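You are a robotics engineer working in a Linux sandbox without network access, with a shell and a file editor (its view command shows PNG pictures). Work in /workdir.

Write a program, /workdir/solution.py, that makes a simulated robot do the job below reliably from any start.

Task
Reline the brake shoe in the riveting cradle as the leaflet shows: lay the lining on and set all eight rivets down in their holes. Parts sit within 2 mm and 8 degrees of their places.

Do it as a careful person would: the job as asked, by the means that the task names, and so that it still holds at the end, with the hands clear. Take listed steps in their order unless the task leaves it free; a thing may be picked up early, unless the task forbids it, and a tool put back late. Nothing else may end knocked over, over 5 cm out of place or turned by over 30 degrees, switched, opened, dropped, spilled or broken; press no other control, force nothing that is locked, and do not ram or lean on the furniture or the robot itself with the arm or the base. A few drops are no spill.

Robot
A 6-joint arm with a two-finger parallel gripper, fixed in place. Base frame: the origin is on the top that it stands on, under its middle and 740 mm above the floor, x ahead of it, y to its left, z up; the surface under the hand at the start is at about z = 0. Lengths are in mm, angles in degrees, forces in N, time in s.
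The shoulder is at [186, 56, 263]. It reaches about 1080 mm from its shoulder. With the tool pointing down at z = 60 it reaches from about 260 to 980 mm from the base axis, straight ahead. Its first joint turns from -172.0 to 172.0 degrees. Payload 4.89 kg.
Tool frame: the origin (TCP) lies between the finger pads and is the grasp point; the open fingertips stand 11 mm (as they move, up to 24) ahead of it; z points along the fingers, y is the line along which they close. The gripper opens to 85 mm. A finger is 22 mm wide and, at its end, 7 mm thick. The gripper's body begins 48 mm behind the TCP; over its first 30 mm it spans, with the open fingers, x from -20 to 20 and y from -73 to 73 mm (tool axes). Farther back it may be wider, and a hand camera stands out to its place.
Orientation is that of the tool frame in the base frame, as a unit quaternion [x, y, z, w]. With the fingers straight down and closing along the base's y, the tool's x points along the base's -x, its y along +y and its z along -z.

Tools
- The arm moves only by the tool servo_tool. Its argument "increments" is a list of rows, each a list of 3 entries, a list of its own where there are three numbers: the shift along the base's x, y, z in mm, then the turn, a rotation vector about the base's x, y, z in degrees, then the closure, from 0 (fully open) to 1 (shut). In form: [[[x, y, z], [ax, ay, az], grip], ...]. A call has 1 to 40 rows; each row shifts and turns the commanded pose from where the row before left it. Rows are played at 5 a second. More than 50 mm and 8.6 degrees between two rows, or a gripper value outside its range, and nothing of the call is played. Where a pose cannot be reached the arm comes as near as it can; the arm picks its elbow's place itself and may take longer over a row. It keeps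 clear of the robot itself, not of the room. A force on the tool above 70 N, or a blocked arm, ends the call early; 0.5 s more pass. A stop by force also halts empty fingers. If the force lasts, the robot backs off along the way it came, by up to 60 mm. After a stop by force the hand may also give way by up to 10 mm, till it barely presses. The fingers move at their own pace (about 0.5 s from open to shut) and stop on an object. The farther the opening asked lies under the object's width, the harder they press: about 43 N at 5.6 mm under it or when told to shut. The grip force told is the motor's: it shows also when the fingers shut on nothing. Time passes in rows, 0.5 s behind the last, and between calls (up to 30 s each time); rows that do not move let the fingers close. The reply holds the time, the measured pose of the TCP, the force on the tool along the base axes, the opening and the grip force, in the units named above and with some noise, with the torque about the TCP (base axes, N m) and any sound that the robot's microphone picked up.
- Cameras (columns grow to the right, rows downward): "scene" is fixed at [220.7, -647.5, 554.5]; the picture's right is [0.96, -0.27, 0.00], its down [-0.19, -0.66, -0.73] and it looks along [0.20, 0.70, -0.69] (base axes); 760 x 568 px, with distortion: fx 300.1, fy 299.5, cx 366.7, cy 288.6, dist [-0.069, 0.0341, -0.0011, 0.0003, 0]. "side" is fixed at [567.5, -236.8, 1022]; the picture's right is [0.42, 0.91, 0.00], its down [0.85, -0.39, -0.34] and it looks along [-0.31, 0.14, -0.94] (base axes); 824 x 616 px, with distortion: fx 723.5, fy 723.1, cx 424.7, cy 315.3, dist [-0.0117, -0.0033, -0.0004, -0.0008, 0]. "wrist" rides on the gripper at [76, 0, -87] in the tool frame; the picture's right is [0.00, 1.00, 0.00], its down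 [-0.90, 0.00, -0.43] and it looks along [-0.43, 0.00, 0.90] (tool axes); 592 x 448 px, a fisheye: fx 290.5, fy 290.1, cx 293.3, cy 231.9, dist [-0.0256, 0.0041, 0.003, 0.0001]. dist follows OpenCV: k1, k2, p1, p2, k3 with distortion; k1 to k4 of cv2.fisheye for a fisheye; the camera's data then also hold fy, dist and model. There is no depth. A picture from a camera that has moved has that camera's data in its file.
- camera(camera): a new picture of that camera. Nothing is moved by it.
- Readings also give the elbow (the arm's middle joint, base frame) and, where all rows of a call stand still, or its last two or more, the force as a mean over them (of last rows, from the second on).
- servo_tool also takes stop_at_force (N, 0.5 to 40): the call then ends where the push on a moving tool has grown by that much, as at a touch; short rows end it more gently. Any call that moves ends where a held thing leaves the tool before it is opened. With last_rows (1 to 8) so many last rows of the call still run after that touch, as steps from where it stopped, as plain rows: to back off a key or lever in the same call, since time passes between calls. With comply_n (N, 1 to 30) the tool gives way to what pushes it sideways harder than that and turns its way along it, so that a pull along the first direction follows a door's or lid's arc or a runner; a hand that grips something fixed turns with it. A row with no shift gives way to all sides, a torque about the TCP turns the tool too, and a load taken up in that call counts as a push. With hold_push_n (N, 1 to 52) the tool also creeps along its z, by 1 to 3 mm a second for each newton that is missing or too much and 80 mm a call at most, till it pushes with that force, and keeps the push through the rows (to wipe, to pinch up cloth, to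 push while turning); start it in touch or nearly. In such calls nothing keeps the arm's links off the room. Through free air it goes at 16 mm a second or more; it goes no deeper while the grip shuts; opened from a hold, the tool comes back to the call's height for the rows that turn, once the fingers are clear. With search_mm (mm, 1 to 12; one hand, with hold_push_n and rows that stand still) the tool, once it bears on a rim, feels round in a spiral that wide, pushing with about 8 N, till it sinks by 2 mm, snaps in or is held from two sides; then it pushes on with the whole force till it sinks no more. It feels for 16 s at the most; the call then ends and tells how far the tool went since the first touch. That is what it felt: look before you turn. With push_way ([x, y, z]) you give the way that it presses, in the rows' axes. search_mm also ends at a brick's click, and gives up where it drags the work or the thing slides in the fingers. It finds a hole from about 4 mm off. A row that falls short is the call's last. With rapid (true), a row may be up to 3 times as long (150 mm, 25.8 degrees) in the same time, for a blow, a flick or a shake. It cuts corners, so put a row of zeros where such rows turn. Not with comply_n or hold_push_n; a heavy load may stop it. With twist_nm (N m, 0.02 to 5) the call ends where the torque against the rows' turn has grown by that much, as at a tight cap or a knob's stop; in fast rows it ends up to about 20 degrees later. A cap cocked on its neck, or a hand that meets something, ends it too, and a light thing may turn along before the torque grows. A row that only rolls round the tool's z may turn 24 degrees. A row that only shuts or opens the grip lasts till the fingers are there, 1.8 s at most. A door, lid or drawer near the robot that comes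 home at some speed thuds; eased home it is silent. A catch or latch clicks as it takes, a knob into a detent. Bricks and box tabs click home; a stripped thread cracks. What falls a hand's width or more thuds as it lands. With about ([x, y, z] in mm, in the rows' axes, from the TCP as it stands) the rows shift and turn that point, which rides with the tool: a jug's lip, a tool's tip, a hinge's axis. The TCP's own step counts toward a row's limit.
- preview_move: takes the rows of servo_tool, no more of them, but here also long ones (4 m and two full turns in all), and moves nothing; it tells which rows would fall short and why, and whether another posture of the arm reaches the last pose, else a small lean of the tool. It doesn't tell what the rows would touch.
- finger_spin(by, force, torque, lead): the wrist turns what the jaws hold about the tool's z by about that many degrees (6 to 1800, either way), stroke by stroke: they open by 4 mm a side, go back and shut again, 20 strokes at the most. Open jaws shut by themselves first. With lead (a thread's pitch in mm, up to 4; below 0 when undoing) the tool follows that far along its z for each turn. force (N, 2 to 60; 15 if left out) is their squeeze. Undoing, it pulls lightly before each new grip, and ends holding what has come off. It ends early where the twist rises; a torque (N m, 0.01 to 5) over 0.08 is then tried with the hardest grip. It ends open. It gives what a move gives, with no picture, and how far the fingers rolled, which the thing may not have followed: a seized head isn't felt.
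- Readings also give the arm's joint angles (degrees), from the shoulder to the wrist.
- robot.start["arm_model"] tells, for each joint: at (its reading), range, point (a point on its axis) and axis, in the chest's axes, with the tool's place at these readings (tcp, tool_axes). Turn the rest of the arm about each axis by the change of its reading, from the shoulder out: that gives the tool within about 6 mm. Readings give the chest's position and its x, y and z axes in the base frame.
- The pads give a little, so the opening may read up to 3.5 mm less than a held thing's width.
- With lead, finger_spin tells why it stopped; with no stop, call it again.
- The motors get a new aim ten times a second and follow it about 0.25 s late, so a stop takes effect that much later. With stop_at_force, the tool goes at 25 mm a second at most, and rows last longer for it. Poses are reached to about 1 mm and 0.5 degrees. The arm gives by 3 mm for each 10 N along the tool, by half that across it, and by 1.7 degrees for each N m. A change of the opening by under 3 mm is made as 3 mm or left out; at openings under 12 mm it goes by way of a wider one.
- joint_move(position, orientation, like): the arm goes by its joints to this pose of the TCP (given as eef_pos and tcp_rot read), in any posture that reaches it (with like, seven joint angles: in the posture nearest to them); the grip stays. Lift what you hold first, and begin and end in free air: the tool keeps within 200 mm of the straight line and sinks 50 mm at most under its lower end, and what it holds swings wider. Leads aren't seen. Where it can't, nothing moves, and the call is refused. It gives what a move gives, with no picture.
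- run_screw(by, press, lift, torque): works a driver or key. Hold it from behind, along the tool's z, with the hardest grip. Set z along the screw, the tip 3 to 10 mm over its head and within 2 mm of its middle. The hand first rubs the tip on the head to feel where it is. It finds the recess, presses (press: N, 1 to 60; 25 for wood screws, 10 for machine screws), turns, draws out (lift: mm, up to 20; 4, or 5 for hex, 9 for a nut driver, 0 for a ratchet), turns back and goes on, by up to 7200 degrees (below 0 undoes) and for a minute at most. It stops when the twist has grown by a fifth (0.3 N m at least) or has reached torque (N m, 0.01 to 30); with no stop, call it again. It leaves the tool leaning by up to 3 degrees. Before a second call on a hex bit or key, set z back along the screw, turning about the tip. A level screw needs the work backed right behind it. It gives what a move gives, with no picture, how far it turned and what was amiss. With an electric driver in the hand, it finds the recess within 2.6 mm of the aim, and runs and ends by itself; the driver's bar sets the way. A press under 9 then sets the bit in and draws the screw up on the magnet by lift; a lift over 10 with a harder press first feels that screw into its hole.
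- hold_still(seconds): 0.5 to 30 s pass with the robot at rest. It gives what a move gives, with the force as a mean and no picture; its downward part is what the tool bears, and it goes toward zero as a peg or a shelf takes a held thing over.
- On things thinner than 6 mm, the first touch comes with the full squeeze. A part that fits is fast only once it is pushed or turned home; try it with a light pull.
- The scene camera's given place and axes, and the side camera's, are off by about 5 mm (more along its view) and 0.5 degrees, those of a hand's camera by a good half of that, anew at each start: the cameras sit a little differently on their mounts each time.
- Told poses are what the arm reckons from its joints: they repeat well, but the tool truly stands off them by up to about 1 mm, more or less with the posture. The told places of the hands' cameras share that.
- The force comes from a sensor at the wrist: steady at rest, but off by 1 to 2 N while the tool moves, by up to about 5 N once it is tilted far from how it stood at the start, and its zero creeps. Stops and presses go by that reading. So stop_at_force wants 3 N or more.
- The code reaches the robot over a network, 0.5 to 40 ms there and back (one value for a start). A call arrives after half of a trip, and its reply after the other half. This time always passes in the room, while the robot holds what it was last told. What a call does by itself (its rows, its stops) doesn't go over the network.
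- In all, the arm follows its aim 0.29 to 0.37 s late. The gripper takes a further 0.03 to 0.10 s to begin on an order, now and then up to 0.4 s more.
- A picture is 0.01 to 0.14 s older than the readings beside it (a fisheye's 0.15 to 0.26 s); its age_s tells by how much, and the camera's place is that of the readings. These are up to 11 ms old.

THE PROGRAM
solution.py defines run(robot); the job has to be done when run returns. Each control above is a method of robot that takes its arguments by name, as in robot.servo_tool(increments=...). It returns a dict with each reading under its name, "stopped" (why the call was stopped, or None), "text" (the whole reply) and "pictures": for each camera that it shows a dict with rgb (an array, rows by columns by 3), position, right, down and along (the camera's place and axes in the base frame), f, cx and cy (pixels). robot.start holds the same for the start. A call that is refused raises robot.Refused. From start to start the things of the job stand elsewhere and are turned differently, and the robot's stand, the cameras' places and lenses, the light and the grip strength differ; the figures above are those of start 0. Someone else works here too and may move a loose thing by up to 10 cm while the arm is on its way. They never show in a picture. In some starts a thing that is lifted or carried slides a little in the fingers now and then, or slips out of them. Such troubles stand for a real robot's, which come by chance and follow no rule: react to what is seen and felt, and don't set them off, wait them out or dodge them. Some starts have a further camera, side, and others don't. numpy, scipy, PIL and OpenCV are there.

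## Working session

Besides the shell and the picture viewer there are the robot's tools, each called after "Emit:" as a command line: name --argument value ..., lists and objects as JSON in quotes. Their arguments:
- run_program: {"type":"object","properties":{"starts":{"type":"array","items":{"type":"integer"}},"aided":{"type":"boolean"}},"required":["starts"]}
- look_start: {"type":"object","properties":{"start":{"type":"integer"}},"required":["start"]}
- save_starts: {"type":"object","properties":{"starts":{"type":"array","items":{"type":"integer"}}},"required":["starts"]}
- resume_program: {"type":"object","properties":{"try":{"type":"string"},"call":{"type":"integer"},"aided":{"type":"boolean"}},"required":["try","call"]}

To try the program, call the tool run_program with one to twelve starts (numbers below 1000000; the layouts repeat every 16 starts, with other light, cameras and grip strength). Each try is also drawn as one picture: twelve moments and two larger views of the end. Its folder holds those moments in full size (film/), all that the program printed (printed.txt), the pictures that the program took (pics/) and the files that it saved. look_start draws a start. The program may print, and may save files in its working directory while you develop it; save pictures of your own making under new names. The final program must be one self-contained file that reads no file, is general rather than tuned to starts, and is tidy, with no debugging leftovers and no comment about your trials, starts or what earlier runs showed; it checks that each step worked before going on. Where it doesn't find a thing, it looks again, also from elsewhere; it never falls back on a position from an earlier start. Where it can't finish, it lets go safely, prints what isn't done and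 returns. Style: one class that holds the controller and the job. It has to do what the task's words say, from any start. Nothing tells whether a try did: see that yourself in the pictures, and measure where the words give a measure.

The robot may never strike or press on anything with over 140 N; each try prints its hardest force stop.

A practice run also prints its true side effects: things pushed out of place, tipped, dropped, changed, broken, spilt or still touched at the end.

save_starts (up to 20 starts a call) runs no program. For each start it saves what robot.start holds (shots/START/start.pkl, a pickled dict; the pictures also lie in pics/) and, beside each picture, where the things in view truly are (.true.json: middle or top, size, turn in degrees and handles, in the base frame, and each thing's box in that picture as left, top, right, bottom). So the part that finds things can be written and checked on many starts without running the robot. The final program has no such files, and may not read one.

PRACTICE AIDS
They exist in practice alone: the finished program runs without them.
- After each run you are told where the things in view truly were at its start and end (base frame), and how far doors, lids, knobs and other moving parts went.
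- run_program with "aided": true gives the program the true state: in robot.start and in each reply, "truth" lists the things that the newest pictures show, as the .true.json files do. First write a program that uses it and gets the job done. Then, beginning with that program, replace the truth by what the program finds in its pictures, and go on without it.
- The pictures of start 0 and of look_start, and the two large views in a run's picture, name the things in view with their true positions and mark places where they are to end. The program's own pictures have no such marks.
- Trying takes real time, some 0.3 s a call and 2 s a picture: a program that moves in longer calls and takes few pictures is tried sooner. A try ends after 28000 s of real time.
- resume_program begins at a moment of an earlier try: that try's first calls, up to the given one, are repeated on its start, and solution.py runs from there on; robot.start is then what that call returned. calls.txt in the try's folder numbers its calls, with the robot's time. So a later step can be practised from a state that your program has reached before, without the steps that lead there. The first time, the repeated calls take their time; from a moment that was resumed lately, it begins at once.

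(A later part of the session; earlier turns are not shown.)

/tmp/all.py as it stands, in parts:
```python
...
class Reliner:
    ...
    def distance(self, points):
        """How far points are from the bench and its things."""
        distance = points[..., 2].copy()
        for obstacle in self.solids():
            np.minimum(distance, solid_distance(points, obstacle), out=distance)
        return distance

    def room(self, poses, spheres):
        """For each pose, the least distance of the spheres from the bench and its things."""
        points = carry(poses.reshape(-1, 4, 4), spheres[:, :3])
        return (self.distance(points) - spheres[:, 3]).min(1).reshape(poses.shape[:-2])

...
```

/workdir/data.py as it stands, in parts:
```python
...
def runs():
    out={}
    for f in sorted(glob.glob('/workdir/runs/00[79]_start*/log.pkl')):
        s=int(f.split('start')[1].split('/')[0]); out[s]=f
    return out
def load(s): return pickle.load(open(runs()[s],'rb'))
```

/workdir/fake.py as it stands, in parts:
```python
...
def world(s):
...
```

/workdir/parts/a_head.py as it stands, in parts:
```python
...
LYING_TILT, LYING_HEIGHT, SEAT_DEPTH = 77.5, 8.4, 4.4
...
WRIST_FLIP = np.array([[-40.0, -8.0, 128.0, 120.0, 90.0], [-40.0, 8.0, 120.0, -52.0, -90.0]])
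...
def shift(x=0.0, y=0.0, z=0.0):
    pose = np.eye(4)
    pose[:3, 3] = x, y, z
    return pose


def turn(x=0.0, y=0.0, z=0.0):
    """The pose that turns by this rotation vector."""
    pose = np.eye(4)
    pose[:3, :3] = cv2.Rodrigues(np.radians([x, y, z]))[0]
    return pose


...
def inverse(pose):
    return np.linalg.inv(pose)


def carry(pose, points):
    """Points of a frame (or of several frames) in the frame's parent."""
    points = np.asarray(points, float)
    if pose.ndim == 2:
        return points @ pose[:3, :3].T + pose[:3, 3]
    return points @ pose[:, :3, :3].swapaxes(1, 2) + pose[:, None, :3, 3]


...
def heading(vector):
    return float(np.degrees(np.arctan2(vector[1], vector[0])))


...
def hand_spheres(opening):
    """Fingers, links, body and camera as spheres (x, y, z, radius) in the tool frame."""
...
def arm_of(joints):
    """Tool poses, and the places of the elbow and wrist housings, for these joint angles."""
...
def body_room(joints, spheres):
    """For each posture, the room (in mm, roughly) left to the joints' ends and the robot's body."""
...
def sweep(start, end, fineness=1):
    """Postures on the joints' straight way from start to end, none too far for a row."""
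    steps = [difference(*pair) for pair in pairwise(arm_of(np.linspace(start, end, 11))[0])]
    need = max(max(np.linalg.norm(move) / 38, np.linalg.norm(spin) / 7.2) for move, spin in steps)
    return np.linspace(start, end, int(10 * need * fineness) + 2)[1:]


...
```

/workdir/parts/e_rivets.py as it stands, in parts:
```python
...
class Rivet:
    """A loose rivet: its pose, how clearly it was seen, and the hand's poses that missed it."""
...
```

```bash
cd /workdir && cat parts/m_motion.py parts/n_look.py
```

```text
# ---------------------------------------------------------------- the job

class Reliner:
    """The controller, what it knows of the bench, and the job."""

    def __init__(self, robot):
        self.robot = robot
        self.reading = robot.start
        self.aim = self.pose()
        self.opening = FULL_OPENING
        self.held = None
        self.told_mount = inverse(self.aim) @ camera_pose(robot.start["pictures"]["wrist"])
        self.mount = self.told_mount
        self.cradle = self.lining = self.leaflet = self.depot = None
        self.boards = []
        self.rivets = []
        self.doubts = []
        self.surveys = 0
        self.lining_laid = False
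        self.seated = [False] * len(HOLES)

    # ------------------------------------------------------------ moving

    def pose(self):
        pose = shift(*self.reading["eef_pos"])
        pose[:3, :3] = Rotation.from_quat(self.reading["tcp_rot"]).as_matrix()
        return pose

    def flipped(self):
        return self.reading["joint angles"][5] < 0

    def joints(self):
        return joints_of(self.aim[None], self.flipped())[0]

    def rows(self, poses):
        grip = float(np.clip(1 - self.opening / FULL_OPENING, 0, 1))
        steps = map(difference, [self.aim, *poses[:-1]], poses)
        return [[move.tolist(), spin.tolist(), grip] for move, spin in steps]

    def play(self, poses, rest=1, **guard):
        """Run through the poses, a row each. Tell whether a touch ended a guarded move."""
        poses = list(poses) + [poses[-1]] * rest
        for first in range(0, len(poses), 40):
            part = poses[first:first + 40]
            try:
                self.reading = self.robot.servo_tool(increments=self.rows(part), **guard)
            except self.robot.Refused as refusal:
                raise Trouble(f"a move was refused: {refusal}") from refusal
            move, spin = map(np.linalg.norm, difference(part[-1], self.pose()))
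            stopped, astray = self.reading["stopped"], move > 6 or spin > 3
            short = "out of reach" in self.reading["text"]
            self.aim = self.pose() if stopped or astray or short else part[-1]
            if self.held and abs(self.reading["opening"] - self.held.width) > 4:
                self.doubts.append(self.aim[:3, 3])
                self.held = None
                raise Trouble("a part slipped out of the fingers")
            if stopped and guard:
                return True
            if stopped or astray or short and (spin > 1.2 or guard and move > 1.5):
                raise Trouble(stopped or "the arm fell short of its aim")
        return False

    def line(self, goal, step=15.0, **guard):
        return self.play(between(self.aim, goal, step, 6.0), **guard)

    def grip(self, opening):
        self.opening = opening
        self.play([self.aim], rest=3)
        return self.reading["opening"]

    def let_go(self, opening, way):
        self.held = None
        self.grip(opening)
        self.line(shift(*way * 32) @ self.aim, 8)

    def solids(self):
        """Everything known to stand on the bench."""
        solids = [part for rivet in self.rivets for part in rivet_solids(rivet.pose)]
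        solids += [part for board in self.boards for part in board_solids(*board)]
        if self.cradle is not None:
            solids += cradle_solids(self.cradle)
        if self.lining is not None:
            solids += arch_solids(self.lining, LINING_RADIUS)
        if self.leaflet is not None:
            return solids + leaflet_solids(self.leaflet)
        return solids + [upright_solid(np.eye(4), (-900, 900), (-900, 900), UNKNOWN_HEIGHT)]

    def distance(self, points):
        """How far points are from the bench and its things."""
        distance = points[..., 2].copy()
        for obstacle in self.solids():
            np.minimum(distance, solid_distance(points, obstacle), out=distance)
        return distance

    def room(self, poses, spheres):
        """For each pose, the least distance of the spheres from the bench and its things."""
        points = carry(poses.reshape(-1, 4, 4), spheres[:, :3])
        return (self.distance(points) - spheres[:, 3]).min(1).reshape(poses.shape[:-2])

    def bulk(self):
        """The hand and what it holds, as spheres."""
        if self.held:
            return np.vstack([hand_spheres(self.held.width), self.held.spheres()])
        return np.vstack([hand_spheres(self.reading["opening"]), hand_spheres(self.opening)])

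    def effort(self, ways):
        """A cost for each run of poses, with the wrist plain and flipped.

        Far from here, leaning or cramped costs more, and so does flipping with a part in the hand.
        """
        costs = []
        for flipped in (False, True):
            joints = joints_of(ways.reshape(-1, 4, 4), flipped)
            body = body_room(joints, hand_spheres(30)).reshape(ways.shape[:2]).min(1)
            cost = (np.abs(joints[::ways.shape[1]] - self.joints()).max(1) / 30
                    + lean_of(ways[:, 0]) / 5 + np.maximum(15 - body, 0) / 4
                    + 3 * np.maximum(-body, 0) + (flipped != self.flipped()) * (10 if self.held else 2))
            costs.append(np.where(body > -8, cost, np.inf))
        return np.array(costs)

    def in_reach(self, poses):
        """Ask the robot whether it can run through these poses."""
        try:
            reply = self.robot.preview_move(increments=self.rows(poses))
        except self.robot.Refused:
            return False
        return "fall short" not in reply["text"]

    def route(self, goal, beyond=()):
        """Poses to a posture, and on through those beyond, clear of everything; or None."""
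        start, spheres = self.joints(), self.bulk()

        def rooms(joints):
            poses, _, wrists, _ = arm_of(np.array(joints))
            room = min(self.room(poses, spheres).min(), self.distance(wrists).min() - 60)
            return np.array([room, body_room(np.array(joints), spheres).min()])

        @cache
        def free(here, there):
            return (rooms(sweep(here, there, 3)) >= least).all()

        def length(stops):
            return np.linalg.norm(np.diff(arm_of(np.array(stops))[0][:, :3, 3], axis=0), axis=1).sum()

        least = np.minimum(rooms([start, goal]) - 2, (15.0, 0.0))
        if rooms([goal])[0] < 0:
            return None
        outs, backs = perches(start), perches(goal)
        paths = [[outs[0], out, back, backs[0], *map(tuple, beyond)] for out in outs for back in backs]
        for stops in sorted(paths, key=length):
            legs = [leg for leg in pairwise(stops) if leg[0] != leg[1]]
            if all(free(*leg) for leg in legs[::-1]):
                postures = [posture for leg in legs for posture in (*sweep(*leg), leg[1])]
                return arm_of(np.array(postures or [goal]))[0]
        return None

    def flip(self):
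        """Turn the wrist over, above the bench."""
        stops = np.c_[WRIST_FLIP, [np.clip(self.joints()[5], -120, 120)] * 2]
        stops[:, 0] += heading(self.cradle[:3, 3] - SHOULDER)
        first, last = stops[::-1] if self.flipped() else stops
        poses = self.route(first, [last])
        if poses is None:
            raise Trouble("there is no room to turn the wrist over")
        note("flip")
        self.play(poses)

    def travel(self, ways, costs=0.0):
        """Go to the start of the cheapest run of poses that the arm can do; give its number."""
        ways = np.array(ways)
        starts = np.array([joints_of(ways[:, 0], flipped) for flipped in (False, True)])
        costs = costs + np.zeros((2, len(ways)))
        for _ in range(14):
            totals = costs + self.effort(ways)
            choice = np.unravel_index(totals.argmin(), totals.shape)
            if not np.isfinite(totals[choice]):
                break
            if choice[0] != self.flipped():
                self.flip()
                continue
            poses = self.route(starts[choice])
            if poses is not None:
                few = poses[::-(len(poses) // 30 + 1)][::-1]
                if self.in_reach([*few, *ways[choice[1], 1:]]):
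                    self.cost = totals[choice]
                    self.play(poses)
                    return choice[1]
            note("way refused", poses is None, starts[choice], totals[choice])
            costs[np.abs(starts - starts[choice]).max(2) < 20] += 1.5
            costs[choice] = np.inf
        raise Trouble("the arm finds no free way")

    # ------------------------------------------------------------ looking

    def look(self):
        picture = self.robot.camera(camera="wrist")["pictures"]["wrist"]
        hand = camera_pose(picture) @ inverse(self.told_mount)
        return View(picture, hand, self.mount, self.reading["opening"])

    def look_at(self, target, eyes, yaw=None):
        """A view of the target from one of these places, the earlier ones preferred."""
        outward = unit((target - SHOULDER) * (1, 1, 0))
        places = [(rank + out / 15 + up / 15, eye + out * outward + up * UP)
                  for rank, eye in enumerate(eyes) for out, up in ((0, 0), (40, 0), (80, 30))]
        turns = [hand_pose((0, 0, 0), spin + (yaw or 0), lean)
                 for spin in range(0, 360, 20) for lean in (0, 12, 24, -12, -24)]
        poses, costs = [], []
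        for (cost, eye), pose in product(places, turns):
            sight = unit(target - eye) @ pose[:3, :3]
            aside = np.degrees(np.arccos(np.clip(sight @ BEST_SIGHT, -1, 1)))
            if aside < 22:
                poses.append(shift(*eye - pose[:3, :3] @ self.mount[:3, 3]) @ pose)
                askew = 0 if yaw is None else abs(wrap(heading(-pose[:3, 0]) - yaw)) / 5
                costs.append(cost + aside / 8 + askew)
        poses = np.array(poses)
        costs = np.where(self.room(poses, self.bulk()) > 15, costs, np.inf)
        self.travel(poses[:, None], costs)
        return self.look()

    def look_down(self, places, height, openings=()):
        """Views from above these places of the cradle's frame; those out of reach are left out."""
        views, yaw = [], heading(self.cradle[:3, 1])
        for index, (along, across) in enumerate(places):
            eye = carry(self.cradle, (along, across, height - SHOE_CROWN))
            target = carry(self.cradle, (along, across + height / 8, -SHOE_CROWN))
            if openings:
                self.opening = openings[index]
            with suppress(Trouble):
                views.append(self.look_at(target, [eye], yaw))
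        return views

    def look_around(self, point, distance, count=2):
        """Views of a point from well-separated directions."""
        views = []
        for _ in range(count):
            ways = [(turn(z=spin) @ turn(y=slant))[:3, 2]
                    for slant in (20, 35) for spin in range(0, 360, 60)] + [UP]
            ways = [way for way in ways if all(
                way @ unit(view.camera[:3, 3] - point) < 0.88 for view in views)]
            ways.sort(key=lambda way: -way @ unit(carry(self.aim, self.mount[:3, 3]) - point))
            with suppress(Trouble):
                views.append(self.look_at(point, [point + distance * way for way in ways]))
        return views

    def calibrate(self, views):
        """Find how the camera sits on the hand from where the views show the finger pads."""
        sights = []
        for view in map(copy, views):
            view.hand, view.free = np.eye(4), view.lens
            sights.append((view, pad_outline(view.opening)))
        error = best_nudge(sights[-3:], np.eye(4), (9, 9, 9, 0, 0, 0), 1.0)
        error, support = fit(sights, error, (3, 3, 3, 0.2, 0.2, 0.2))
        note("pads", support, error[:3, 3])
        if support < 0.4:
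            raise Trouble("the finger pads are not made out")
        self.mount = inverse(error) @ self.mount
        for view in views:
            view.remount(self.mount)

    def find_cradle(self):
        """Look from high up, from one side after another, till the cradle shows."""
        views = []
        for bearing in (0, 35, -35, 70, -70):
            pose = turn(z=bearing) @ hand_pose((400, 0, 380), 0)
            with suppress(Trouble):
                self.travel([[pose]], [[0.0], [np.inf]])
                views.append(self.look())
                cradle, match = locate(views, cradle_pattern(), np.array([250.0, 0.0]), 520)
                note("cradle", match)
                if match > 0.7:
                    if cradle[:2, 1] @ (cradle[:2, 3] - SHOULDER[:2]) < 0:
                        cradle = cradle @ turn(z=180)
                    self.cradle = cradle @ shift(z=SHOE_CROWN)
                    return views
        raise Trouble("the cradle is not found")

    def fit_cradle(self, views, span):
        """Place the cradle anew, taking it to be off by so many mm at most."""
        sights = [(view, cradle_outline(not self.lining_laid)) for view in views]
        guess = best_nudge(sights, self.cradle, (span, span, 0, 0, 0, span / 2), 1.5)
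        cradle, support = fit(sights, guess, (2, 2, 1, 0, 0, 1))
        note("cradle fit", support, cradle[:3, 3], heading(cradle[:3, 0]))
        if support < 0.4:
            raise Trouble("the cradle is not made out")
        self.cradle = cradle

    def map_bench(self, views):
        """Place the leaflet and the boards."""
        centre = self.cradle[:3, 3]
        leaflet, match = locate(views, leaflet_pattern(), centre, 350, 360)
        note("leaflet", match)
        if match < 0.6:
            raise Trouble("the leaflet is not found")
        self.leaflet, self.boards = leaflet, []
        for half, bushes in ((RIVET_BOARD_HALF, BUSHES), (LINING_BOARD_HALF, ())):
            board, match = locate(views, board_pattern(half, bushes), centre, 420,
                                  360 if bushes else 180, [known[0] for known in self.boards])
            outline = rigid_outline(rectangle(*half, BOARD_TOP))
            board, support = fit([(view, outline) for view in best_views(views, board[:3, 3], 3)],
                                 board, (4, 4, 0, 0, 0, 3), (6, 4, 3, 2))
            note("board", match, support, board[:2, 3])
            if match > 0.6:
                self.boards.append((board, half, bushes))

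    def grounds_at(self, point):
        """The heights of what a rivet can rest on near this place."""
        tops = [(board, half, BOARD_TOP) for board, half, _ in self.boards]
        tops.append((self.cradle, CRADLE_BASE[:2], CRADLE_BASE[2]))
        for pose, half, top in tops:
            beyond = (np.abs(carry(inverse(pose), point)[:2]) - half).max()
            if beyond < 10:
                return [top] if beyond < -10 else [0.0, top]
        return [0.0]

    def note_rivets(self, views, centre, reach, close):
        """Replace what is known of the loose rivets in a square by what the views show there.

        Close views also show rivets that lean on something or lie on the cradle.
        """
        def inside(point):
            return np.abs(point[:2] - centre[:2]).max() < reach and best_views(views, point)

        def on_bench(point):
            along, across, _ = carry(inverse(self.leaflet), point)
            in_cradle = np.abs(carry(inverse(self.cradle), point)[:2]) < (108, 33)
            return across < (-3 if abs(along) < LEAFLET_HALF[0] else 190) and not in_cradle.all()

        for index in np.flatnonzero(self.seated):
            views = without_rivet(views, self.hole(index) @ shift(z=-2))
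        found = [rivet_near(views, spot, self.grounds_at(spot))
                 for spot in filter(on_bench, brass_spots(views, centre, reach))]
        if close and len(views) > 1:
            rest = views
            for rivet in sift_rivets(views, found):
                rest = without_rivet(rest, rivet.pose) if rivet.score > 0.6 else rest
            points = [point for point in brass_bulks(rest, centre, reach)
                      if -3 < self.distance(point[None])[0] < 22 and len(best_views(rest, point)) > 1]
            found += [rivet_anyhow(best_views(rest, point), point) for point in points[:3]]
        found = sift_rivets(views, found)
        for new in found:
            new.sure = close or new.score > 0.6 and new.pose[2, 2] > 0.9
            for old in self.rivets:
                if np.linalg.norm(old.pose[:3, 3] - new.pose[:3, 3]) < 5:
                    new.misses = old.misses
        self.rivets = [rivet for rivet in self.rivets if not inside(rivet.pose[:3, 3])] + found
        note("rivets", [(round(r.score, 2), r.pose[:3, 3].round().astype(int).tolist(),
                         round(r.pose[2, 2], 1)) for r in found])

    def survey_rivets(self):
        """Search the bench for loose rivets; each further search looks from other places."""
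        self.opening = FULL_OPENING
        near, far = ((-85, 10), (20, -110), (-130, 60))[self.surveys % 3]
        alongs = np.array([-290, -150, -30, 90, 200, 300, 400]) - 35 * (self.surveys % 3)
        self.surveys += 1
        views = self.look_down(list(zip(alongs, cycle((near, far)))), 290)
        if len(views) < 3:
            raise Trouble("the bench cannot be looked over")
        self.map_bench(views)
        self.note_rivets(views, self.cradle[:3, 3], 540, False)

    def search_near(self, point):
        """Look closely round a place, and note the rivets that are loose or seated there."""
        along, across, _ = np.abs(carry(inverse(self.cradle), point))
        on_cradle = along < 115 and across < 45
        self.opening = FULL_OPENING
        views = self.look_around(np.r_[point[:2], 90 if on_cradle else 15], 210, 3)
        if along < 200 and across < 130:
            for index in range(len(HOLES)):
                self.seated[index] = self.hole_verdict(index, views, self.seated[index])
        self.note_rivets(views, point, 130, True)
```

```bash
cd /workdir && cat parts/o_job.py debug_tail.py
```

```text
    # ------------------------------------------------------------ handling

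    def take(self, grasp, held, run_up):
        """Go down round a part, shut the fingers on it and lift it."""
        self.line(grasp @ shift(z=-run_up))
        if self.line(grasp, 4, stop_at_force=8):
            raise Trouble("the fingers met something on the way to a part")
        opening = self.opening
        if abs(self.grip(0.0) - held.width) > 3:
            self.grip(opening)
            raise Trouble("the part is not between the fingers")
        self.held = held
        self.line(shift(z=35) @ self.aim, 8)

    def feel_in(self, goal, axis, slack, offsets):
        """Push the held part down an axis to the goal; where it catches, try a little aside.

        The offsets are drawn one at a time, when the hand stands where the part caught.
        """
        for offset in offsets:
            aim = shift(*offset) @ goal
            height = (self.aim[:3, 3] - goal[:3, 3]) @ axis
            poses = [shift(*axis * 3) @ self.aim] if np.any(offset) else []
            poses += list(between(shift(*axis * (height + 3 * len(poses))) @ aim, aim, 2.5))
            if len(poses) and np.any(offset):
                poses.insert(1, shift(*axis * (height + 3)) @ aim)
            self.play(poses, stop_at_force=10)
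            left = (self.pose()[:3, 3] - goal[:3, 3]) @ axis
            note("push", np.array(offset), "left", left, self.reading["force"])
            if left < slack:
                return
        self.line(shift(*axis * 20) @ self.aim, 8)
        raise Trouble("a part does not go into its place")

    def put_aside(self):
        """Put the held part down where the lining lay at first."""
        if self.held.width > 2 * HEAD_RADIUS:
            places, opening = [self.depot, self.depot @ turn(z=180)], LINING_OPENING
        else:
            rests = shift(z=RIVET_LENGTH), shift(z=LYING_HEIGHT) @ turn(y=LYING_TILT)
            places = [self.depot @ shift(along, 0, -LINING_RISE) @ turn(z=yaw) @ rest @ turn(z=spin)
                      for along in (0, 45, -45) for yaw in range(0, 360, 30)
                      for rest in rests for spin in (0, 180)]
            opening = PICK_OPENING
        goals = np.array(places) @ inverse(self.held.pose)
        room = self.room(goals, hand_spheres(opening))
        ways = np.stack([shift(z=40) @ goals, goals], 1)
        goal = goals[self.travel(ways, np.where(room > 0.5, 0.0, np.inf))]
        self.line(shift(z=8) @ goal)
        self.line(shift(z=-2) @ goal, 2, stop_at_force=5)
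        self.doubts.append(carry(goal, self.held.pose[:3, 3]))
        self.let_go(opening, UP)

    # ------------------------------------------------------------ the lining

    def fit_lining(self, views, guess, spans):
        """The lining's pose near a guess, or None if the views don't show it there."""
        sights = [(view, lining_outline()) for view in views]
        lining, support = fit(sights, best_nudge(sights, guess, spans, 2.0), (3, 3, 3, 2, 3, 3))
        note("lining", support, lining[:3, 3])
        return lining if support > 0.5 else None

    def find_lining(self, views=()):
        """Find the lining in these views or, failing that, in new ones from above."""
        for places in ((), ((-270, 0), (0, -40), (270, 0)), ((-400, -90), (-150, 40), (150, -90))):
            views = self.look_down(places, 330) if places else views
            if not views:
                continue
            guess = locate(views, lining_pattern(), self.cradle[:3, 3], 480)[0]
            guess = guess @ shift(z=LINING_RISE + BOARD_TOP / 2)
            self.lining = self.fit_lining(best_views(views, guess[:3, 3], 2) or views, guess,
                                          (10, 8, 12, 0, 0, 2))
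            if self.lining is not None:
                return
        raise Trouble("the lining is not found")

    @staticmethod
    def lining_ways(place, held, rise):
        """For each end leading: the hand's poses above and at a place of the held lining."""
        poses = [place @ turn(z=spin) @ inverse(held) for spin in (0, 180)]
        return np.array([[shift(z=rise) @ pose, pose] for pose in poses])

    def bed(self):
        return self.cradle @ shift(z=LINING_THICK)

    def pick_lining(self):
        """Take the lining by its crown, after a last look from above it."""
        self.opening = LINING_OPENING
        holds, ways, costs = [], [], []
        for held in map(lining_hold, (0, 8, -8)):
            holds += [held] * 2
            ways += list(self.lining_ways(self.lining, held, 75))
            costs += [self.effort(self.lining_ways(self.bed(), held, 35)).min(1)] * 2
        choice = self.travel(ways, np.array(costs).T)
        held = holds[choice]
        lining = self.fit_lining([self.look()], ways[choice][1] @ held, (6, 6, 6, 0, 0, 2))
        self.lining = None
        if lining is None:
            raise Trouble("the lining is no longer where it was")
        self.depot = lining if self.depot is None else self.depot
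        self.take(lining @ inverse(held), Held(held, 2 * LINING_HALF_WIDTH), 30)

    def lay_lining(self):
        """Lower the lining between the cradle's guides till the shoe bears it."""
        choice = self.travel(self.lining_ways(self.bed(), self.held.pose, 35))
        view = self.look()
        lining = self.fit_lining([view], view.hand @ self.held.pose, (14, 0, 8, 0, 14, 0))
        if lining is None:
            self.put_aside()
            raise Trouble("the lining is not made out in the hand")
        note("in hand", *difference(self.held.pose, inverse(view.hand) @ lining))
        self.held.pose = inverse(view.hand) @ lining
        goal = self.lining_ways(self.bed(), self.held.pose, 0)[choice][1]
        self.line(shift(z=22) @ goal)
        self.feel_in(shift(z=-4) @ goal, UP, 6.5, PECKS[:5] @ self.cradle[:3, :2].T)
        self.let_go(LINING_OPENING, UP)

    def check_lining(self):
        """Make sure that the lining lies on the shoe, by the cradle's guides; give the views."""
        self.opening = FULL_OPENING
        views = [self.look_at(self.cradle[:3, 3], [carry(self.cradle, (along, 40, 190))])
                 for along in (-50, 50)]
        self.cradle = fit([(view, cradle_outline(False)) for view in views], self.cradle,
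                          (1, 1, 0.5, 0, 0, 0.5))[0]
        self.lining = self.fit_lining(views, self.bed(), (10, 8, 12, 0, 0, 2))
        self.lining_laid = False
        if self.lining is not None:
            move, spin = difference(self.bed(), self.lining)
            note("lining off", move, spin)
            self.lining_laid = np.linalg.norm(move) < 2 and np.linalg.norm(spin) < 2
        if not self.lining_laid:
            raise Trouble("the lining does not lie on the shoe")
        return views

    def place_lining(self):
        if not self.held:
            self.doubts = []
            if self.lining is None:
                self.find_lining()
            self.pick_lining()
        self.lay_lining()
        self.check_lining()

    # ------------------------------------------------------------ the rivets

    def hole(self, index):
        return self.lining @ on_arch(LINING_RADIUS, *HOLES[index])

    def lining_in(self, view):
        """Where a view shows the laid lining, which has a little play in its guides."""
        lining, support = fit([(view, lining_outline())], self.lining, (1, 1, 1, 0.2, 0.2, 0.2))
        return lining if support > 0.4 else self.lining

    def hole_verdict(self, index, views, default=None):
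        """Whether most of the views that can tell show a seated rivet in a hole."""
        place = on_arch(LINING_RADIUS, *HOLES[index])
        shown = [hole_shows(view, self.lining_in(view) @ place) for view in views]
        shown = [state == "seated" for state in shown if state]
        return bool(np.mean(shown) >= 0.5) if shown else default

    def setting_ways(self, index, held):
        """For each turn about a hole: the hand's poses before and in it, and what depth costs."""
        hole = self.hole(index)
        goals = np.array([hole @ turn(z=spin) @ shift(z=RIVET_LENGTH - SET_DEPTH) @ inverse(held)
                          for spin in range(0, 360, 15)])
        lacking = np.clip(1.0 - self.room(goals, hand_spheres(RELEASE_OPENING)) , 0, None)
        for _ in range(2):
            goals[:, :3, 3] += lacking[:, None] * hole[:3, 2]
            lacking = np.clip(1.0 - self.room(goals, hand_spheres(RELEASE_OPENING)), 0, None)
        short = carry(inverse(hole) @ goals @ held, np.zeros((1, 3)))[:, 0, 2] - RIVET_LENGTH + SET_DEPTH
        ways = np.stack([shift(*hole[:3, 2] * (SET_DEPTH + 12)) @ goals, goals], 1)
        return ways, np.where((short < 4.5) & (lacking < 0.5), short ** 2, np.inf)

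    def picking_ways(self, rivet, held):
        """For each turn about a rivet: the hand's poses before, at and after the grasp; costs."""
        axis = rivet.pose[:3, 2]
        level = turn(z=heading(axis)) @ turn(y=np.degrees(np.arccos(np.clip(axis[2], -1, 1))))
        grasps = np.array([shift(*rivet.pose[:3, 3]) @ level @ turn(z=spin) @ inverse(held)
                           for spin in range(0, 360, 10)])
        ways = np.stack([grasps @ shift(z=-55), grasps, shift(z=35) @ grasps], 1)
        passing = np.stack([grasps, grasps @ shift(z=-12), grasps @ shift(z=-30)], 1)
        room = self.room(passing, hand_spheres(PICK_OPENING)).min(1)
        costs = np.maximum(7 - room, 0) ** 2 / 3
        for miss in rivet.misses:
            costs += 4 * (grasps[:, :3, 0] @ miss[:3, 0] > 0.6)
        return ways, np.where((room > 0.5) & (lean_of(grasps) < 45), costs, np.inf)

    def choose_rivet(self, index):
        """The rivet to take next. One on the cradle is in the way; one that lies suits an outer hole."""
        def trouble(rivet):
            upright = rivet.pose[2, 2]
            return (len(rivet.misses) + max(0.65 - rivet.score, 0) * 5 + (upright < -0.7)
                    + (upright < 0.7) * (1.5 if index < 4 else -0.2) - 2 * (rivet.pose[2, 3] > 50)
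                    + np.linalg.norm(rivet.pose[:2, 3] - self.aim[:2, 3]) / 5000)

        while not self.rivets or not (rivet := min(self.rivets, key=trouble)).sure:
            if self.rivets:
                self.rivets.remove(rivet)
                self.search_near(rivet.pose[:3, 3])
            elif self.surveys < 7:
                self.survey_rivets()
            else:
                raise Trouble("no further rivet is found")
        return rivet

    def pick_rivet(self, rivet, index):
        """Take a rivet by its head so that it can be set in this hole."""
        self.opening = PICK_OPENING
        tilt = np.degrees(np.arccos(np.clip(rivet.pose[2, 2], -1, 1)))
        tilts = (0, 10, -10, 20, -20, 30) if tilt < 25 else tilt + np.array([-30, -20, -10, -4, 0, 6])
        holds, ways, costs = [], [], []
        self.rivets.remove(rivet)
        for held in map(rivet_hold, tilts):
            picks, pick_costs = self.picking_ways(rivet, held)
            sets, set_costs = self.setting_ways(index, held)
            setting = (self.effort(sets) + set_costs).min(1)
            holds += [held] * len(picks)
            ways += list(picks)
            costs.append(pick_costs + np.minimum(setting, min(setting.min() + 10, 40))[:, None])
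        self.rivets.append(rivet)
        rivet.misses += (np.zeros((4, 4)),)
        choice = self.travel(ways, np.hstack(costs))
        rivet.misses = (*rivet.misses[:-1], self.aim)
        held, view = holds[choice], self.look()
        expected = ways[choice][1] @ held
        pose = settle_rivet([view], expected)
        match, moved = rivet_match([view], pose[None])[0], difference(expected, pose)
        note("pick", expected[:3, 3], "match", match, *moved, "cost", self.cost,
             "lean", lean_of(ways[choice][1]), "hold", tilts[choice // 36], self.joints())
        self.doubts.append(expected[:3, 3])
        if match < 0.4 or np.linalg.norm(moved[0]) > 4:
            raise Trouble("a rivet is not as it was seen")
        self.take(pose @ inverse(held), Held(held, 2 * HEAD_RADIUS), 16)
        self.doubts.pop()
        self.rivets.remove(rivet)

    def set_rivet(self, index):
        """Put the held rivet's shank into a hole as far as the fingers allow; let it drop home."""
        for _ in range(2):
            ways, costs = self.setting_ways(index, self.held.pose)
            try:
                choice = self.travel(ways, costs)
            except Trouble:
                if self.held:
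                    self.put_aside()
                raise
            view = self.look()
            seen, match = held_rivet(view, self.held.pose)
            move, spin = difference(self.held.pose, seen)
            note("held", match, move, spin, "cost", self.cost, "lean", lean_of(ways[choice][1]), self.joints())
            note_truth(view, self.held.pose, seen)
            if match < 0.25:
                self.put_aside()
                raise Trouble("the rivet is not made out in the hand")
            target, self.held.pose = ways[choice][1] @ self.held.pose, seen
            if np.linalg.norm(move) < 1.5 and np.linalg.norm(spin) < 6:
                break
        lining = self.lining_in(view)
        hole = lining @ on_arch(LINING_RADIUS, *HOLES[index])
        goal = lining @ inverse(self.lining) @ target @ inverse(seen)
        axis, side = hole[:3, 2], goal[:3, 1]
        depth = -carry(inverse(hole) @ goal @ seen, (0, 0, -RIVET_LENGTH))[2]
        note("set", index, "depth", depth, "lining", lining[:3, 3] - self.lining[:3, 3])
        self.line(shift(*axis * (depth - 1)) @ goal, 6)
        self.feel_in(goal, axis, max(depth - 12.5, 1.2), PECKS @ [np.cross(side, axis), side])
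        self.let_go(RELEASE_OPENING, axis)

    def check_rivet(self, index, views):
        """Make sure that a rivet's head is down on its seat, by these views or by further ones."""
        hole = self.hole(index)
        seated = self.hole_verdict(index, views)
        note("seat", index, seated, getattr(hole_shows, "last", 0))
        if not seated:
            eyes = [carry(hole @ turn(z=spin) @ turn(y=28), (0, 0, 185)) for spin in range(0, 360, 45)]
            eyes.sort(key=lambda eye: np.linalg.norm(eye - carry(self.aim, self.mount[:3, 3])))
            self.opening = 50.0
            seated = self.hole_verdict(index, [self.look_at(hole[:3, 3], eyes[1:])])
            note("seat again", index, seated, hole_shows.last)
        self.seated[index] = bool(seated)
        if not seated:
            self.doubts.append(hole[:3, 3])
            raise Trouble("a rivet is not down in its hole")

    def place_rivet(self, index):
        if not self.held:
            while self.doubts:
                self.search_near(self.doubts.pop())
            if self.seated[index]:
                return
            self.pick_rivet(self.choose_rivet(index), index)
        self.set_rivet(index)
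        self.check_rivet(index, [self.look()])

    # ------------------------------------------------------------ the whole job

    def get_bearings(self):
        """Find the cradle, the camera's place on the hand, the other things and the lining."""
        self.line(shift(z=max(385 - self.aim[2, 3], 0)) @ self.aim, 40)
        views = self.find_cradle()
        views += self.look_down(((270, -20), (0, -20), (-250, -20)), 400, (60, 35, 20))
        self.calibrate(views)
        self.fit_cradle(best_views(views, self.cradle[:3, 3], 3), 12)
        self.map_bench(views)
        self.opening = FULL_OPENING
        self.find_lining(views)
        self.fit_cradle(self.look_down([(0, -20)], 290), 3)

    def place_rivets(self):
        """Set the rivets that are lacking, the inner ones first, and look the whole over."""
        for index in range(len(HOLES)):
            self.persist(partial(self.place_rivet, index), 10)
        views = self.check_lining()
        for index in range(len(HOLES)):
            self.check_rivet(index, views)

    def persist(self, step, tries):
        """Do a step; after trouble, draw the hand back and try again."""
        for left in range(tries - 1, -1, -1):
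            try:
                return step()
            except Trouble:
                with suppress(Trouble):
                    self.opening = self.opening if self.held else max(self.opening, PICK_OPENING)
                    if self.room(self.aim[None], self.bulk())[0] < 15:
                        self.line(self.aim @ shift(z=-30), 8)
                if not left:
                    raise

    def clear_off(self):
        """Put down whatever is held, and take the hand away from the work."""
        with suppress(Trouble):
            if self.held:
                self.put_aside()
        with suppress(Trouble):
            if self.held:
                self.line(shift(z=-self.aim[2, 3]) @ self.aim, 5, stop_at_force=5)
                self.let_go(FULL_OPENING, UP)
        with suppress(Trouble):
            if self.room(self.aim[None], self.bulk())[0] < 60 and self.leaflet is not None:
                self.look_down([(0, -20)], 330)

    def run(self):
        try:
            self.persist(self.get_bearings, 3)
            self.persist(self.place_lining, 8)
            self.persist(self.place_rivets, 2)
        except Trouble as trouble:
            print(f"Stopped: {trouble}.")
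        self.clear_off()
        if not self.lining_laid:
            print("Not done: the lining is not on the shoe.")
        if not all(self.seated):
            print(f"Not done: {self.seated.count(False)} of the eight rivets are not set.")


def run(robot):
    Reliner(robot).run()


import pickle as _pickle, time as _time, traceback as _tb
_LOG=open('notes.txt','w'); _REP=open('replies.txt','w'); _VIEWS=[]; _ME=[]; _N=[0]
def _f(x):
    if isinstance(x,np.ndarray): return '['+' '.join('%.1f'%v for v in x.ravel())+']'
    if isinstance(x,(float,np.floating)): return '%.2f'%x
    if isinstance(x,(list,tuple)): return '('+' '.join(_f(v) for v in x)+')'
    return str(x)
def note(*a):
    print('%.0fs c%d #%d'%(_ME[0].reading['time_s'],_N[0],len(_VIEWS)-1),*map(_f,a),file=_LOG,flush=True)
class _Spy:
    def __init__(self,robot): self._r=robot; self.start=robot.start; self.Refused=robot.Refused
    def __getattr__(self,name):
        fn=getattr(self._r,name)
        def call(**k):
            _N[0]+=1
            try: r=fn(**k)
            except self._r.Refused as e:
                print('c%d'%_N[0],name,'REFUSED',e,file=_REP,flush=True); raise
            rows=k.get('increments',[])
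            print('c%d'%_N[0],name,len(rows),_f(np.sum([x[0] for x in rows],0)) if rows else '',{a:b for a,b in k.items() if a!='increments'},'|',r['text'].replace('\n',' ; ')[:900],file=_REP,flush=True)
            if name=='camera':
                picture=r['pictures']['wrist']; me=_ME[0]
                _VIEWS.append((picture,camera_pose(picture)@inverse(me.told_mount),me.reading['opening'],me.reading['time_s'],r.get('truth')))
            return r
        return call
_play=Reliner.play
def _play2(self,*a,**k):
    try: return _play(self,*a,**k)
    finally:
        if self.reading['stopped']: note('stopped:',self.reading['stopped'][:70],'| open',self.reading['opening'],'at',self.reading['eef_pos'])
Reliner.play=_play2
_tinit=Trouble.__init__
def _tinit2(self,*a): _tinit(self,*a); note('TROUBLE',*a)
Trouble.__init__=_tinit2
def run(robot):
    me=Reliner(_Spy(robot)); _ME.append(me)
    try: me.run()
    except Exception: note(_tb.format_exc()); print(_tb.format_exc()[-600:])
    finally:
        note('cpu',_time.process_time())
        _pickle.dump((_VIEWS,me.mount,me.cradle,me.lining,me.leaflet,me.boards),open('views.pkl','wb'))
def note_truth(view,expected,seen):
    T=_VIEWS[-1][4]
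    if T:
        t=min([t for t in T if t['name'].endswith('rivet')],key=lambda t:np.linalg.norm(np.array(t['centre'])-view.hand[:3,3]))
        c=carry(inverse(view.hand),t['centre']); note('   true slide',c-carry(expected,(0,0,-10.5)),'err',carry(seen,(0,0,-10.5))-c)
```

```bash
cd /workdir && cat t4.py fake.py ed.py rv.py build.sh; nproc; free -g
```

```text
from fake import *
import sys,time
class V:
    def __init__(s,h): s.hand=h
for s in map(int,sys.argv[1:]):
    me=world(s); me.reading['joint angles']=[0,0,0,0,0,90,0]
    r=me.robot; old=r.servo_tool
    put(me,hand_pose((400,0,300),0))
    state=dict(f=False)
    me.flipped=lambda: state['f']
    def play(poses,rest=1,**k): me.aim=poses[-1]; state['n']=state.get('n',0)+len(poses); me.reading['opening']=max(me.opening,16); return False
    me.play=play
    fl=me.flip
    def flip(): fl(); state['f']=not state['f']; state['fl']=state.get('fl',0)+1
    me.flip=flip
    for t in me.truth:
        if t['tilt']>=30: me.rivets.append(Rivet(shift(*t['centre'][:2],t['foot_top_z'][0])@turn(z=t['yaw']+0)@shift(10,0,LYING_HEIGHT)@turn(y=LYING_TILT),.9))
    for q in me.rivets: q.sure=True
    import __main__ as M
    me.look=lambda: V(me.aim)
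    import fake
    fake.settle_rivet=lambda v,p:p; fake.rivet_match=lambda v,p:[1.]
    out=[]; t0=time.time()
    fake.note=lambda *a: out.append(f"({a[1][0]:.0f},{a[1][1]:.0f}) c{a[7]:.0f} h{a[11]:.0f}{'F' if state['f'] else ''}") if a[0]=='pick' else out.append('R') if a[0]=='way refused' else None
    for i in range(8):
        try:
            me.held=None; q=me.choose_rivet(i); me.pick_rivet(q,i)
            w,c=me.setting_ways(i,me.held.pose); k=me.travel(w,c); out.append(f"> d{15-c[k]**.5:.1f} L{lean_of(w[k][1]):.0f}{'F' if state['f'] else ''} |")
        except Trouble as e: out.append(f'TROUBLE {e} {q.pose[:3,3]}|')
    print(s,' '.join(out),'rows',state['n'],'flips',state.get('fl',0),'cpu %.0f'%(time.time()-t0))
"""the controller against a kinematic stand-in, with true places"""
import glob,pickle,json
open('/tmp/all.py','w').write(''.join(open(f).read() for f in sorted(glob.glob('/workdir/parts/[a-z]_*.py')))); exec(compile(open('/tmp/all.py').read(),'/tmp/all.py','exec'))
np.set_printoptions(precision=1,suppress=True,linewidth=170)
def note(*a): pass
ST=pickle.load(open('/workdir/shots/0/start.pkl','rb'))
class Fake:
    Refused=KeyError
    def __init__(s): s.start=dict(ST); s.P=None; s.rows=0
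    def preview_move(s,increments): return dict(text='ok')
    def servo_tool(s,increments,**k):
        for m,r,g in increments:
            s.P[:3,:3]=turn(*r)[:3,:3]@s.P[:3,:3]; s.P[:3,3]+=m; s.rows+=1
        return dict(eef_pos=s.P[:3,3].tolist(),tcp_rot=Rotation.from_matrix(s.P[:3,:3]).as_quat(),stopped=None,opening=max(85*(1-g),16),force=[0,0,0])
def truth(s):
    T={}
    for f in glob.glob(f'/workdir/shots/{s}/pics/*.true.json'):
        d=json.load(open(f)); d=d if isinstance(d,list) else d['things']
        for t in d: T[(t['name'],tuple(t.get('centre',t.get('middle'))))]=t
    return list(T.values())
def world(s):
    from data import load
    T=load(s)[1]
    r=Fake(); me=Reliner(r); r.P=me.aim.copy()
    g=lambda n:[t for t in T if t['name'].endswith(n)]
    P=lambda t,z=0:shift(*t['centre'][:2],z)@turn(z=t['yaw'])
    me.cradle=P(g('cradle')[0],98)
    if me.cradle[:2,1]@(me.cradle[:2,3]-SHOULDER[:2])<0: me.cradle=me.cradle@turn(z=180)
    me.lining=me.cradle@shift(z=11); me.loose_lining=P(g('lining')[0],52)
    lf=g('leaflet')[0]; me.leaflet=P(lf)@shift(y=-101)
    me.boards=[(P(g('rivet board')[0]),RIVET_BOARD_HALF,BUSHES),(P(g('lining board')[0]),LINING_BOARD_HALF,())]
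    me.truth=g('rivet')
    for t in me.truth:
        if t['tilt']<30: me.rivets.append(Rivet(shift(*t['centre'][:2],t['foot_top_z'][1]),.9))
    return me
def put(me,P): me.aim=P.copy(); me.robot.P=P.copy()
def note_truth(*a): pass
def sub(f,a,b,n=1):
    f='/workdir/parts/'+f if '/' not in f else f
    s=open(f).read(); assert s.count(a)>=1,(f,a); open(f,'w').write(s.replace(a,b) if n==0 else s.replace(a,b,n))
def cut(f,a,b,new):
    f='/workdir/parts/'+f if '/' not in f else f
    s=open(f).read(); i=s.index(a); j=s.index(b,i) if b else len(s); open(f,'w').write(s[:i]+new+s[j:])
"""helpers to inspect a run's views"""
import pickle,glob,sys,numpy as np,cv2
from dev import *
def load(run):
    d=sorted(glob.glob('/workdir/runs/%03d_*'%run if isinstance(run,int) else '/workdir/runs/'+run))
    d=d[0]
    V,mount,cradle,lining,leaflet,boards=pickle.load(open(d+'/views.pkl','rb'))
    vs=[]
    for p,h,o,t,tr in V:
        v=View(p,h,mount,o); v.rgb=p['rgb']; v.t=t; v.truth=tr; vs.append(v)
    return vs,dict(mount=mount,cradle=cradle,lining=lining,leaflet=leaflet,boards=boards)
def crop(v,point,r=60,K=4,draws=(),label=None):
    im=big(v,K)
    for px,col in draws: draw(im,px,col,K)
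    c=v.project(np.array(point,float)).round().astype(int)
    im=cv2.copyMakeBorder(im,r*K*2,r*K*2,r*K*2,r*K*2,cv2.BORDER_CONSTANT)
    c=np.clip(c,[-r,-r],[592+r,448+r])
    im=im[(c[1]+r)*K:(c[1]+3*r)*K,(c[0]+r)*K:(c[0]+3*r)*K].copy()
    if label: cv2.putText(im,str(label),(5,20),0,.6,(0,255,0),2)
    return im
def sheet(ims,cols=3,f='v/a.png'):
    while len(ims)%cols: ims=ims+[np.zeros_like(ims[0])]
    cv2.imwrite(f,np.vstack([np.hstack(ims[i:i+cols]) for i in range(0,len(ims),cols)]))
#!/bin/bash
cd /workdir; cat parts/[a-z]_*.py debug_tail.py > solution.py; python3 -m py_compile solution.py && wc -l solution.py
2
               total        used        free      shared  buff/cache   available
Mem:               3           0           3           0           0           3
Swap:              0           0           0
```

```bash
cd /workdir && python3 - <<'E'
from data import load
for s in (3,4,5,8,9):
    T=load(s)[1]
    for t in T:
        if t['name'].endswith('rivet') and t['tilt']>=30: print(s,{k:v for k,v in t.items() if k not in('box',)})
E
cat data.py | head -40
```

```text
import pickle,glob,json,numpy as np
def runs():
    out={}
    for f in sorted(glob.glob('/workdir/runs/00[79]_start*/log.pkl')):
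        s=int(f.split('start')[1].split('/')[0]); out[s]=f
    return out
def load(s): return pickle.load(open(runs()[s],'rb'))Traceback (most recent call last):
  File "<stdin>", line 3, in <module>
  File "/workdir/data.py", line 7, in load
    def load(s): return pickle.load(open(runs()[s],'rb'))
                                         ~~~~~~^^^
KeyError: 3
```

```bash
cd /workdir && python3 - <<'E'
from data import load,runs
print(list(runs()))
for s in (19,20,21,24,25):
    T=load(s)[1]
    for t in T:
        if t['name'].endswith('rivet') and t['tilt']>=30: print(s,{k:v for k,v in t.items() if k not in('box',)})
    for t in T:
        if 'board' in t['name']: print('   ',t['name'],t['centre'],t['yaw'])
E
```

```text
[19, 20, 21, 16, 17, 18, 22, 23, 24, 25, 26, 28, 29, 30, 43]
19 {'name': 'brass rivet', 'centre': [256.0, -127.0, 6.0], 'size': [16.0, 16.0, 21.0], 'yaw': 170.0, 'tilt': 77, 'foot_top_z': [-6.0, 17.0]}
    rivet board [327.0, -241.0, 10.0] -90.0
    lining board [313.0, 304.0, 6.0] -98.0
20 {'name': 'brass rivet', 'centre': [414.0, -350.0, 6.0], 'size': [16.0, 16.0, 21.0], 'yaw': 8.0, 'tilt': 77, 'foot_top_z': [-7.0, 19.0]}
    rivet board [336.0, -235.0, 10.0] -93.0
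    lining board [307.0, 290.0, 6.0] -91.0
    new pad board [220.0, -230.0, -163.0] -90.0
21 {'name': 'brass rivet', 'centre': [238.0, -446.0, 6.0], 'size': [16.0, 16.0, 21.0], 'yaw': 68.0, 'tilt': 77, 'foot_top_z': [-6.0, 17.0]}
    lining board [314.0, 209.0, 6.0] -91.0
    rivet board [315.0, -335.0, 10.0] -90.0
24 {'name': 'brass rivet', 'centre': [202.0, -404.0, 6.0], 'size': [16.0, 16.0, 21.0], 'yaw': -90.0, 'tilt': 77, 'foot_top_z': [-6.0, 17.0]}
    lining board [320.0, 187.0, 6.0] -95.0
    rivet board [315.0, -335.0, 10.0] -90.0
    pad kit board [230.0, -367.0, -289.0] -90.0
25 {'name': 'brass rivet', 'centre': [205.0, -391.0, 6.0], 'size': [16.0, 16.0, 21.0], 'yaw': 109.0, 'tilt': 77, 'foot_top_z': [-7.0, 19.0]}
    lining board [311.0, 202.0, 6.0] -90.0
    rivet board [312.0, -343.0, 10.0] -81.0
    pad kit board [230.0, -367.0, -289.0] -90.0
```

```bash
cd /workdir && python3 - <<'E'
s=open('t4.py').read()
s=s.replace("""        if t['tilt']>=30: me.rivets.append(Rivet(shift(*t['centre'][:2],t['foot_top_z'][0])@turn(z=t['yaw']+0)@shift(10,0,LYING_HEIGHT)@turn(y=LYING_TILT),.9))
""","""        if t['tilt']>=30:
            loc=carry(inverse(me.boards[0][0]),np.array(t['centre'],float))[:2]; k=np.abs(loc).argmax(); w=me.boards[0][0][:3,k]*np.sign(loc[k])
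            me.rivets.append(Rivet(shift(*t['centre'][:2],0)@turn(z=heading(w))@shift(10,0,LYING_HEIGHT)@turn(y=LYING_TILT),.9))
""")
open('t4.py','w').write(s)
E
python3 t4.py 19 20 21 24 25
```

```text
19 (392,155) c10 h10 > d13.1 L13 | TROUBLE there is no room to turn the wrist over [224. -53.  21.]| (409,-174) c11 h10 > d12.9 L10 | (332,-218) c4 h0 > d14.2 L9 | TROUBLE there is no room to turn the wrist over [ 256.  -117.     8.4]| (332,-264) c9 h0 > d14.2 L27 | (168,-317) c13 h0 > d14.2 L27 | (252,-345) c11 h0 > d14.2 L27 | rows 213 flips 0 cpu 2
20 (342,-212) c10 h10 > d12.9 L10 | (190,-222) c11 h10 > d13.1 L3 | (340,-258) c11 h-10 > d12.9 L10 | (399,-258) c4 h0 > d14.2 L9 | (413,-360) c28 h78 > d12.9 L52 | (183,-297) c10 h0 > d14.2 L27 | (263,-330) c12 h0 > d14.2 L27 | (292,-378) c7 h0 > d14.2 L27 | rows 377 flips 0 cpu 3
21 (403,-9) c10 h10 > d12.9 L10 | (212,-205) c12 h10 > d13.1 L3 | (286,-293) c4 h0 > d14.2 L9 | (320,-312) c4 h0 > d14.2 L9 | (238,-456) c30 h78F R > d12.9 L52 | (320,-358) c11 h0 > d14.2 L27 | (179,-419) c12 h0 > d14.2 L27 | (347,-442) c11 h0 > d14.2 L27 | rows 386 flips 2 cpu 3
24 (391,-229) c14 h10 > d13.1 L13 | (341,-240) c7 h0 > d14.2 L9 | (320,-312) c5 h0 > d14.2 L9 | (320,-358) c4 h0 > d14.2 L9 | (192,-404) c24 h78 > d12.9 L52 | (239,-457) c11 h0 > d14.2 L27 | (299,-466) c11 h0 > d14.2 L27 | (192,-454) c8 h0 > d14.2 L27 | rows 346 flips 0 cpu 3
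25 (211,-89) c18 h10F > d13.1 L15F | (215,-199) c6 h0F > d14.2 L9F | (379,-256) c4 h0F > d14.2 L9F | (313,-319) c3 h0F > d14.2 L9F | (195,-393) c32 h78F R > d12.9 L52 | (402,-333) c10 h0 > d14.2 L27 | (321,-364) c11 h0 > d14.2 L27 | (296,-412) c7 h0 > d14.2 L27 | rows 393 flips 2 cpu 3
```

```bash
cd /workdir && cat > t5.py <<'E'
from fake import *
for s in (19,16,21,43):
    me=world(s); print(s,me.cradle[:3,3],heading(me.cradle[:3,0]),me.leaflet[:3,3])
    sp=np.vstack([hand_spheres(28),hand_spheres(85)])
    for j1 in (-90,-70,-55,-40,-25,-10,10):
      for j6 in (-120,0,120):
        a,b=np.c_[WRIST_FLIP,[j6]*2]; a[0]=b[0]=j1
        J=sweep(a,b,3); P,_,W,_=arm_of(J)
        print(j1,j6,'room %.0f wr %.0f body %.0f'%(me.room(P,sp).min(),me.distance(W).min()-60,body_room(J,sp).min()),end=' | ')
      print(P[:,:3,3].min(0),P[:,:3,3].max(0))
E
python3 t5.py
```

```text
19 [310.  25.  98.] -90.0 [451.   60.2   0. ]
-90 -120 room 145 wr 364 body 40 | -90 0 room 145 wr 364 body 40 | -90 120 room 148 wr 364 body 40 | [ 194.  -399.3  193.7] [ 436.  -250.3  369.1]
-70 -120 room 95 wr 305 body 40 | -70 0 room 108 wr 305 body 40 | -70 120 room 93 wr 305 body 40 | [ 277.6 -303.1  193.7] [ 531.2 -122.2  369.1]
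-55 -120 room 29 wr 235 body 40 | -55 0 room 29 wr 235 body 40 | -55 120 room 31 wr 235 body 40 | [ 323.5 -225.4  193.7] [573.  -11.8 369.1]
-40 -120 room 9 wr 186 body 40 | -40 0 room 9 wr 186 body 40 | -40 120 room 9 wr 186 body 40 | [ 351.5 -132.2  193.7] [584.  102.5 369.1]
-25 -120 room 19 wr 162 body 40 | -25 0 room 14 wr 162 body 40 | -25 120 room 15 wr 162 body 40 | [359.6 -30.1 193.7] [562.6 213.7 369.1]
-10 -120 room 56 wr 165 body 40 | -10 0 room 44 wr 165 body 40 | -10 120 room 45 wr 165 body 40 | [347.2  74.1 193.7] [510.  315.6 369.1]
10 -120 room 95 wr 188 body 40 | 10 0 room 95 wr 188 body 40 | 10 120 room 97 wr 188 body 40 | [249.9 178.5 193.7] [403.8 428.5 369.1]
16 [310. -75.  98.] -90.0 [470.1 -52.5   0. ]
-90 -120 room 126 wr 349 body 40 | -90 0 room 130 wr 349 body 40 | -90 120 room 118 wr 349 body 40 | [ 194.  -399.3  193.7] [ 436.  -250.3  369.1]
-70 -120 room 80 wr 293 body 40 | -70 0 room 82 wr 293 body 40 | -70 120 room 80 wr 293 body 40 | [ 277.6 -303.1  193.7] [ 531.2 -122.2  369.1]
-55 -120 room 39 wr 235 body 40 | -55 0 room 39 wr 235 body 40 | -55 120 room 42 wr 235 body 40 | [ 323.5 -225.4  193.7] [573.  -11.8 369.1]
-40 -120 room 26 wr 199 body 40 | -40 0 room 25 wr 199 body 40 | -40 120 room 25 wr 199 body 40 | [ 351.5 -132.2  193.7] [584.  102.5 369.1]
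-25 -120 room 42 wr 180 body 40 | -25 0 room 35 wr 180 body 40 | -25 120 room 37 wr 180 body 40 | [359.6 -30.1 193.7] [562.6 213.7 369.1]
-10 -120 room 90 wr 189 body 40 | -10 0 room 76 wr 189 body 40 | -10 120 room 75 wr 189 body 40 | [347.2  74.1 193.7] [510.  315.6 369.1]
10 -120 room 148 wr 211 body 40 | 10 0 room 141 wr 211 body 40 | 10 120 room 138 wr 211 body 40 | [249.9 178.5 193.7] [403.8 428.5 369.1]
21 [310. -75.  98.] -90.0 [ 474.  -105.2    0. ]
-90 -120 room 126 wr 349 body 40 | -90 0 room 130 wr 349 body 40 | -90 120 room 118 wr 349 body 40 | [ 194.  -399.3  193.7] [ 436.  -250.3  369.1]
-70 -120 room 85 wr 299 body 40 | -70 0 room 89 wr 299 body 40 | -70 120 room 85 wr 299 body 40 | [ 277.6 -303.1  193.7] [ 531.2 -122.2  369.1]
-55 -120 room 45 wr 242 body 40 | -55 0 room 45 wr 242 body 40 | -55 120 room 48 wr 242 body 40 | [ 323.5 -225.4  193.7] [573.  -11.8 369.1]
-40 -120 room 30 wr 205 body 40 | -40 0 room 28 wr 205 body 40 | -40 120 room 29 wr 205 body 40 | [ 351.5 -132.2  193.7] [584.  102.5 369.1]
-25 -120 room 44 wr 185 body 40 | -25 0 room 37 wr 185 body 40 | -25 120 room 39 wr 185 body 40 | [359.6 -30.1 193.7] [562.6 213.7 369.1]
-10 -120 room 93 wr 191 body 40 | -10 0 room 96 wr 191 body 40 | -10 120 room 93 wr 191 body 40 | [347.2  74.1 193.7] [510.  315.6 369.1]
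10 -120 room 148 wr 213 body 40 | 10 0 room 141 wr 213 body 40 | 10 120 room 154 wr 213 body 40 | [249.9 178.5 193.7] [403.8 428.5 369.1]
43 [272. 166.  98.] -45.0 [363.6 312.6   0. ]
-90 -120 room 164 wr 383 body 40 | -90 0 room 165 wr 383 body 40 | -90 120 room 166 wr 383 body 40 | [ 194.  -399.3  193.7] [ 436.  -250.3  369.1]
-70 -120 room 164 wr 383 body 40 | -70 0 room 165 wr 383 body 40 | -70 120 room 166 wr 383 body 40 | [ 277.6 -303.1  193.7] [ 531.2 -122.2  369.1]
-55 -120 room 148 wr 377 body 40 | -55 0 room 151 wr 377 body 40 | -55 120 room 148 wr 377 body 40 | [ 323.5 -225.4  193.7] [573.  -11.8 369.1]
-40 -120 room 132 wr 353 body 40 | -40 0 room 132 wr 353 body 40 | -40 120 room 132 wr 353 body 40 | [ 351.5 -132.2  193.7] [584.  102.5 369.1]
-25 -120 room 99 wr 331 body 40 | -25 0 room 103 wr 331 body 40 | -25 120 room 99 wr 331 body 40 | [359.6 -30.1 193.7] [562.6 213.7 369.1]
-10 -120 room 64 wr 262 body 40 | -10 0 room 64 wr 262 body 40 | -10 120 room 67 wr 262 body 40 | [347.2  74.1 193.7] [510.  315.6 369.1]
10 -120 room 48 wr 215 body 40 | 10 0 room 46 wr 215 body 40 | 10 120 room 46 wr 215 body 40 | [249.9 178.5 193.7] [403.8 428.5 369.1]
```

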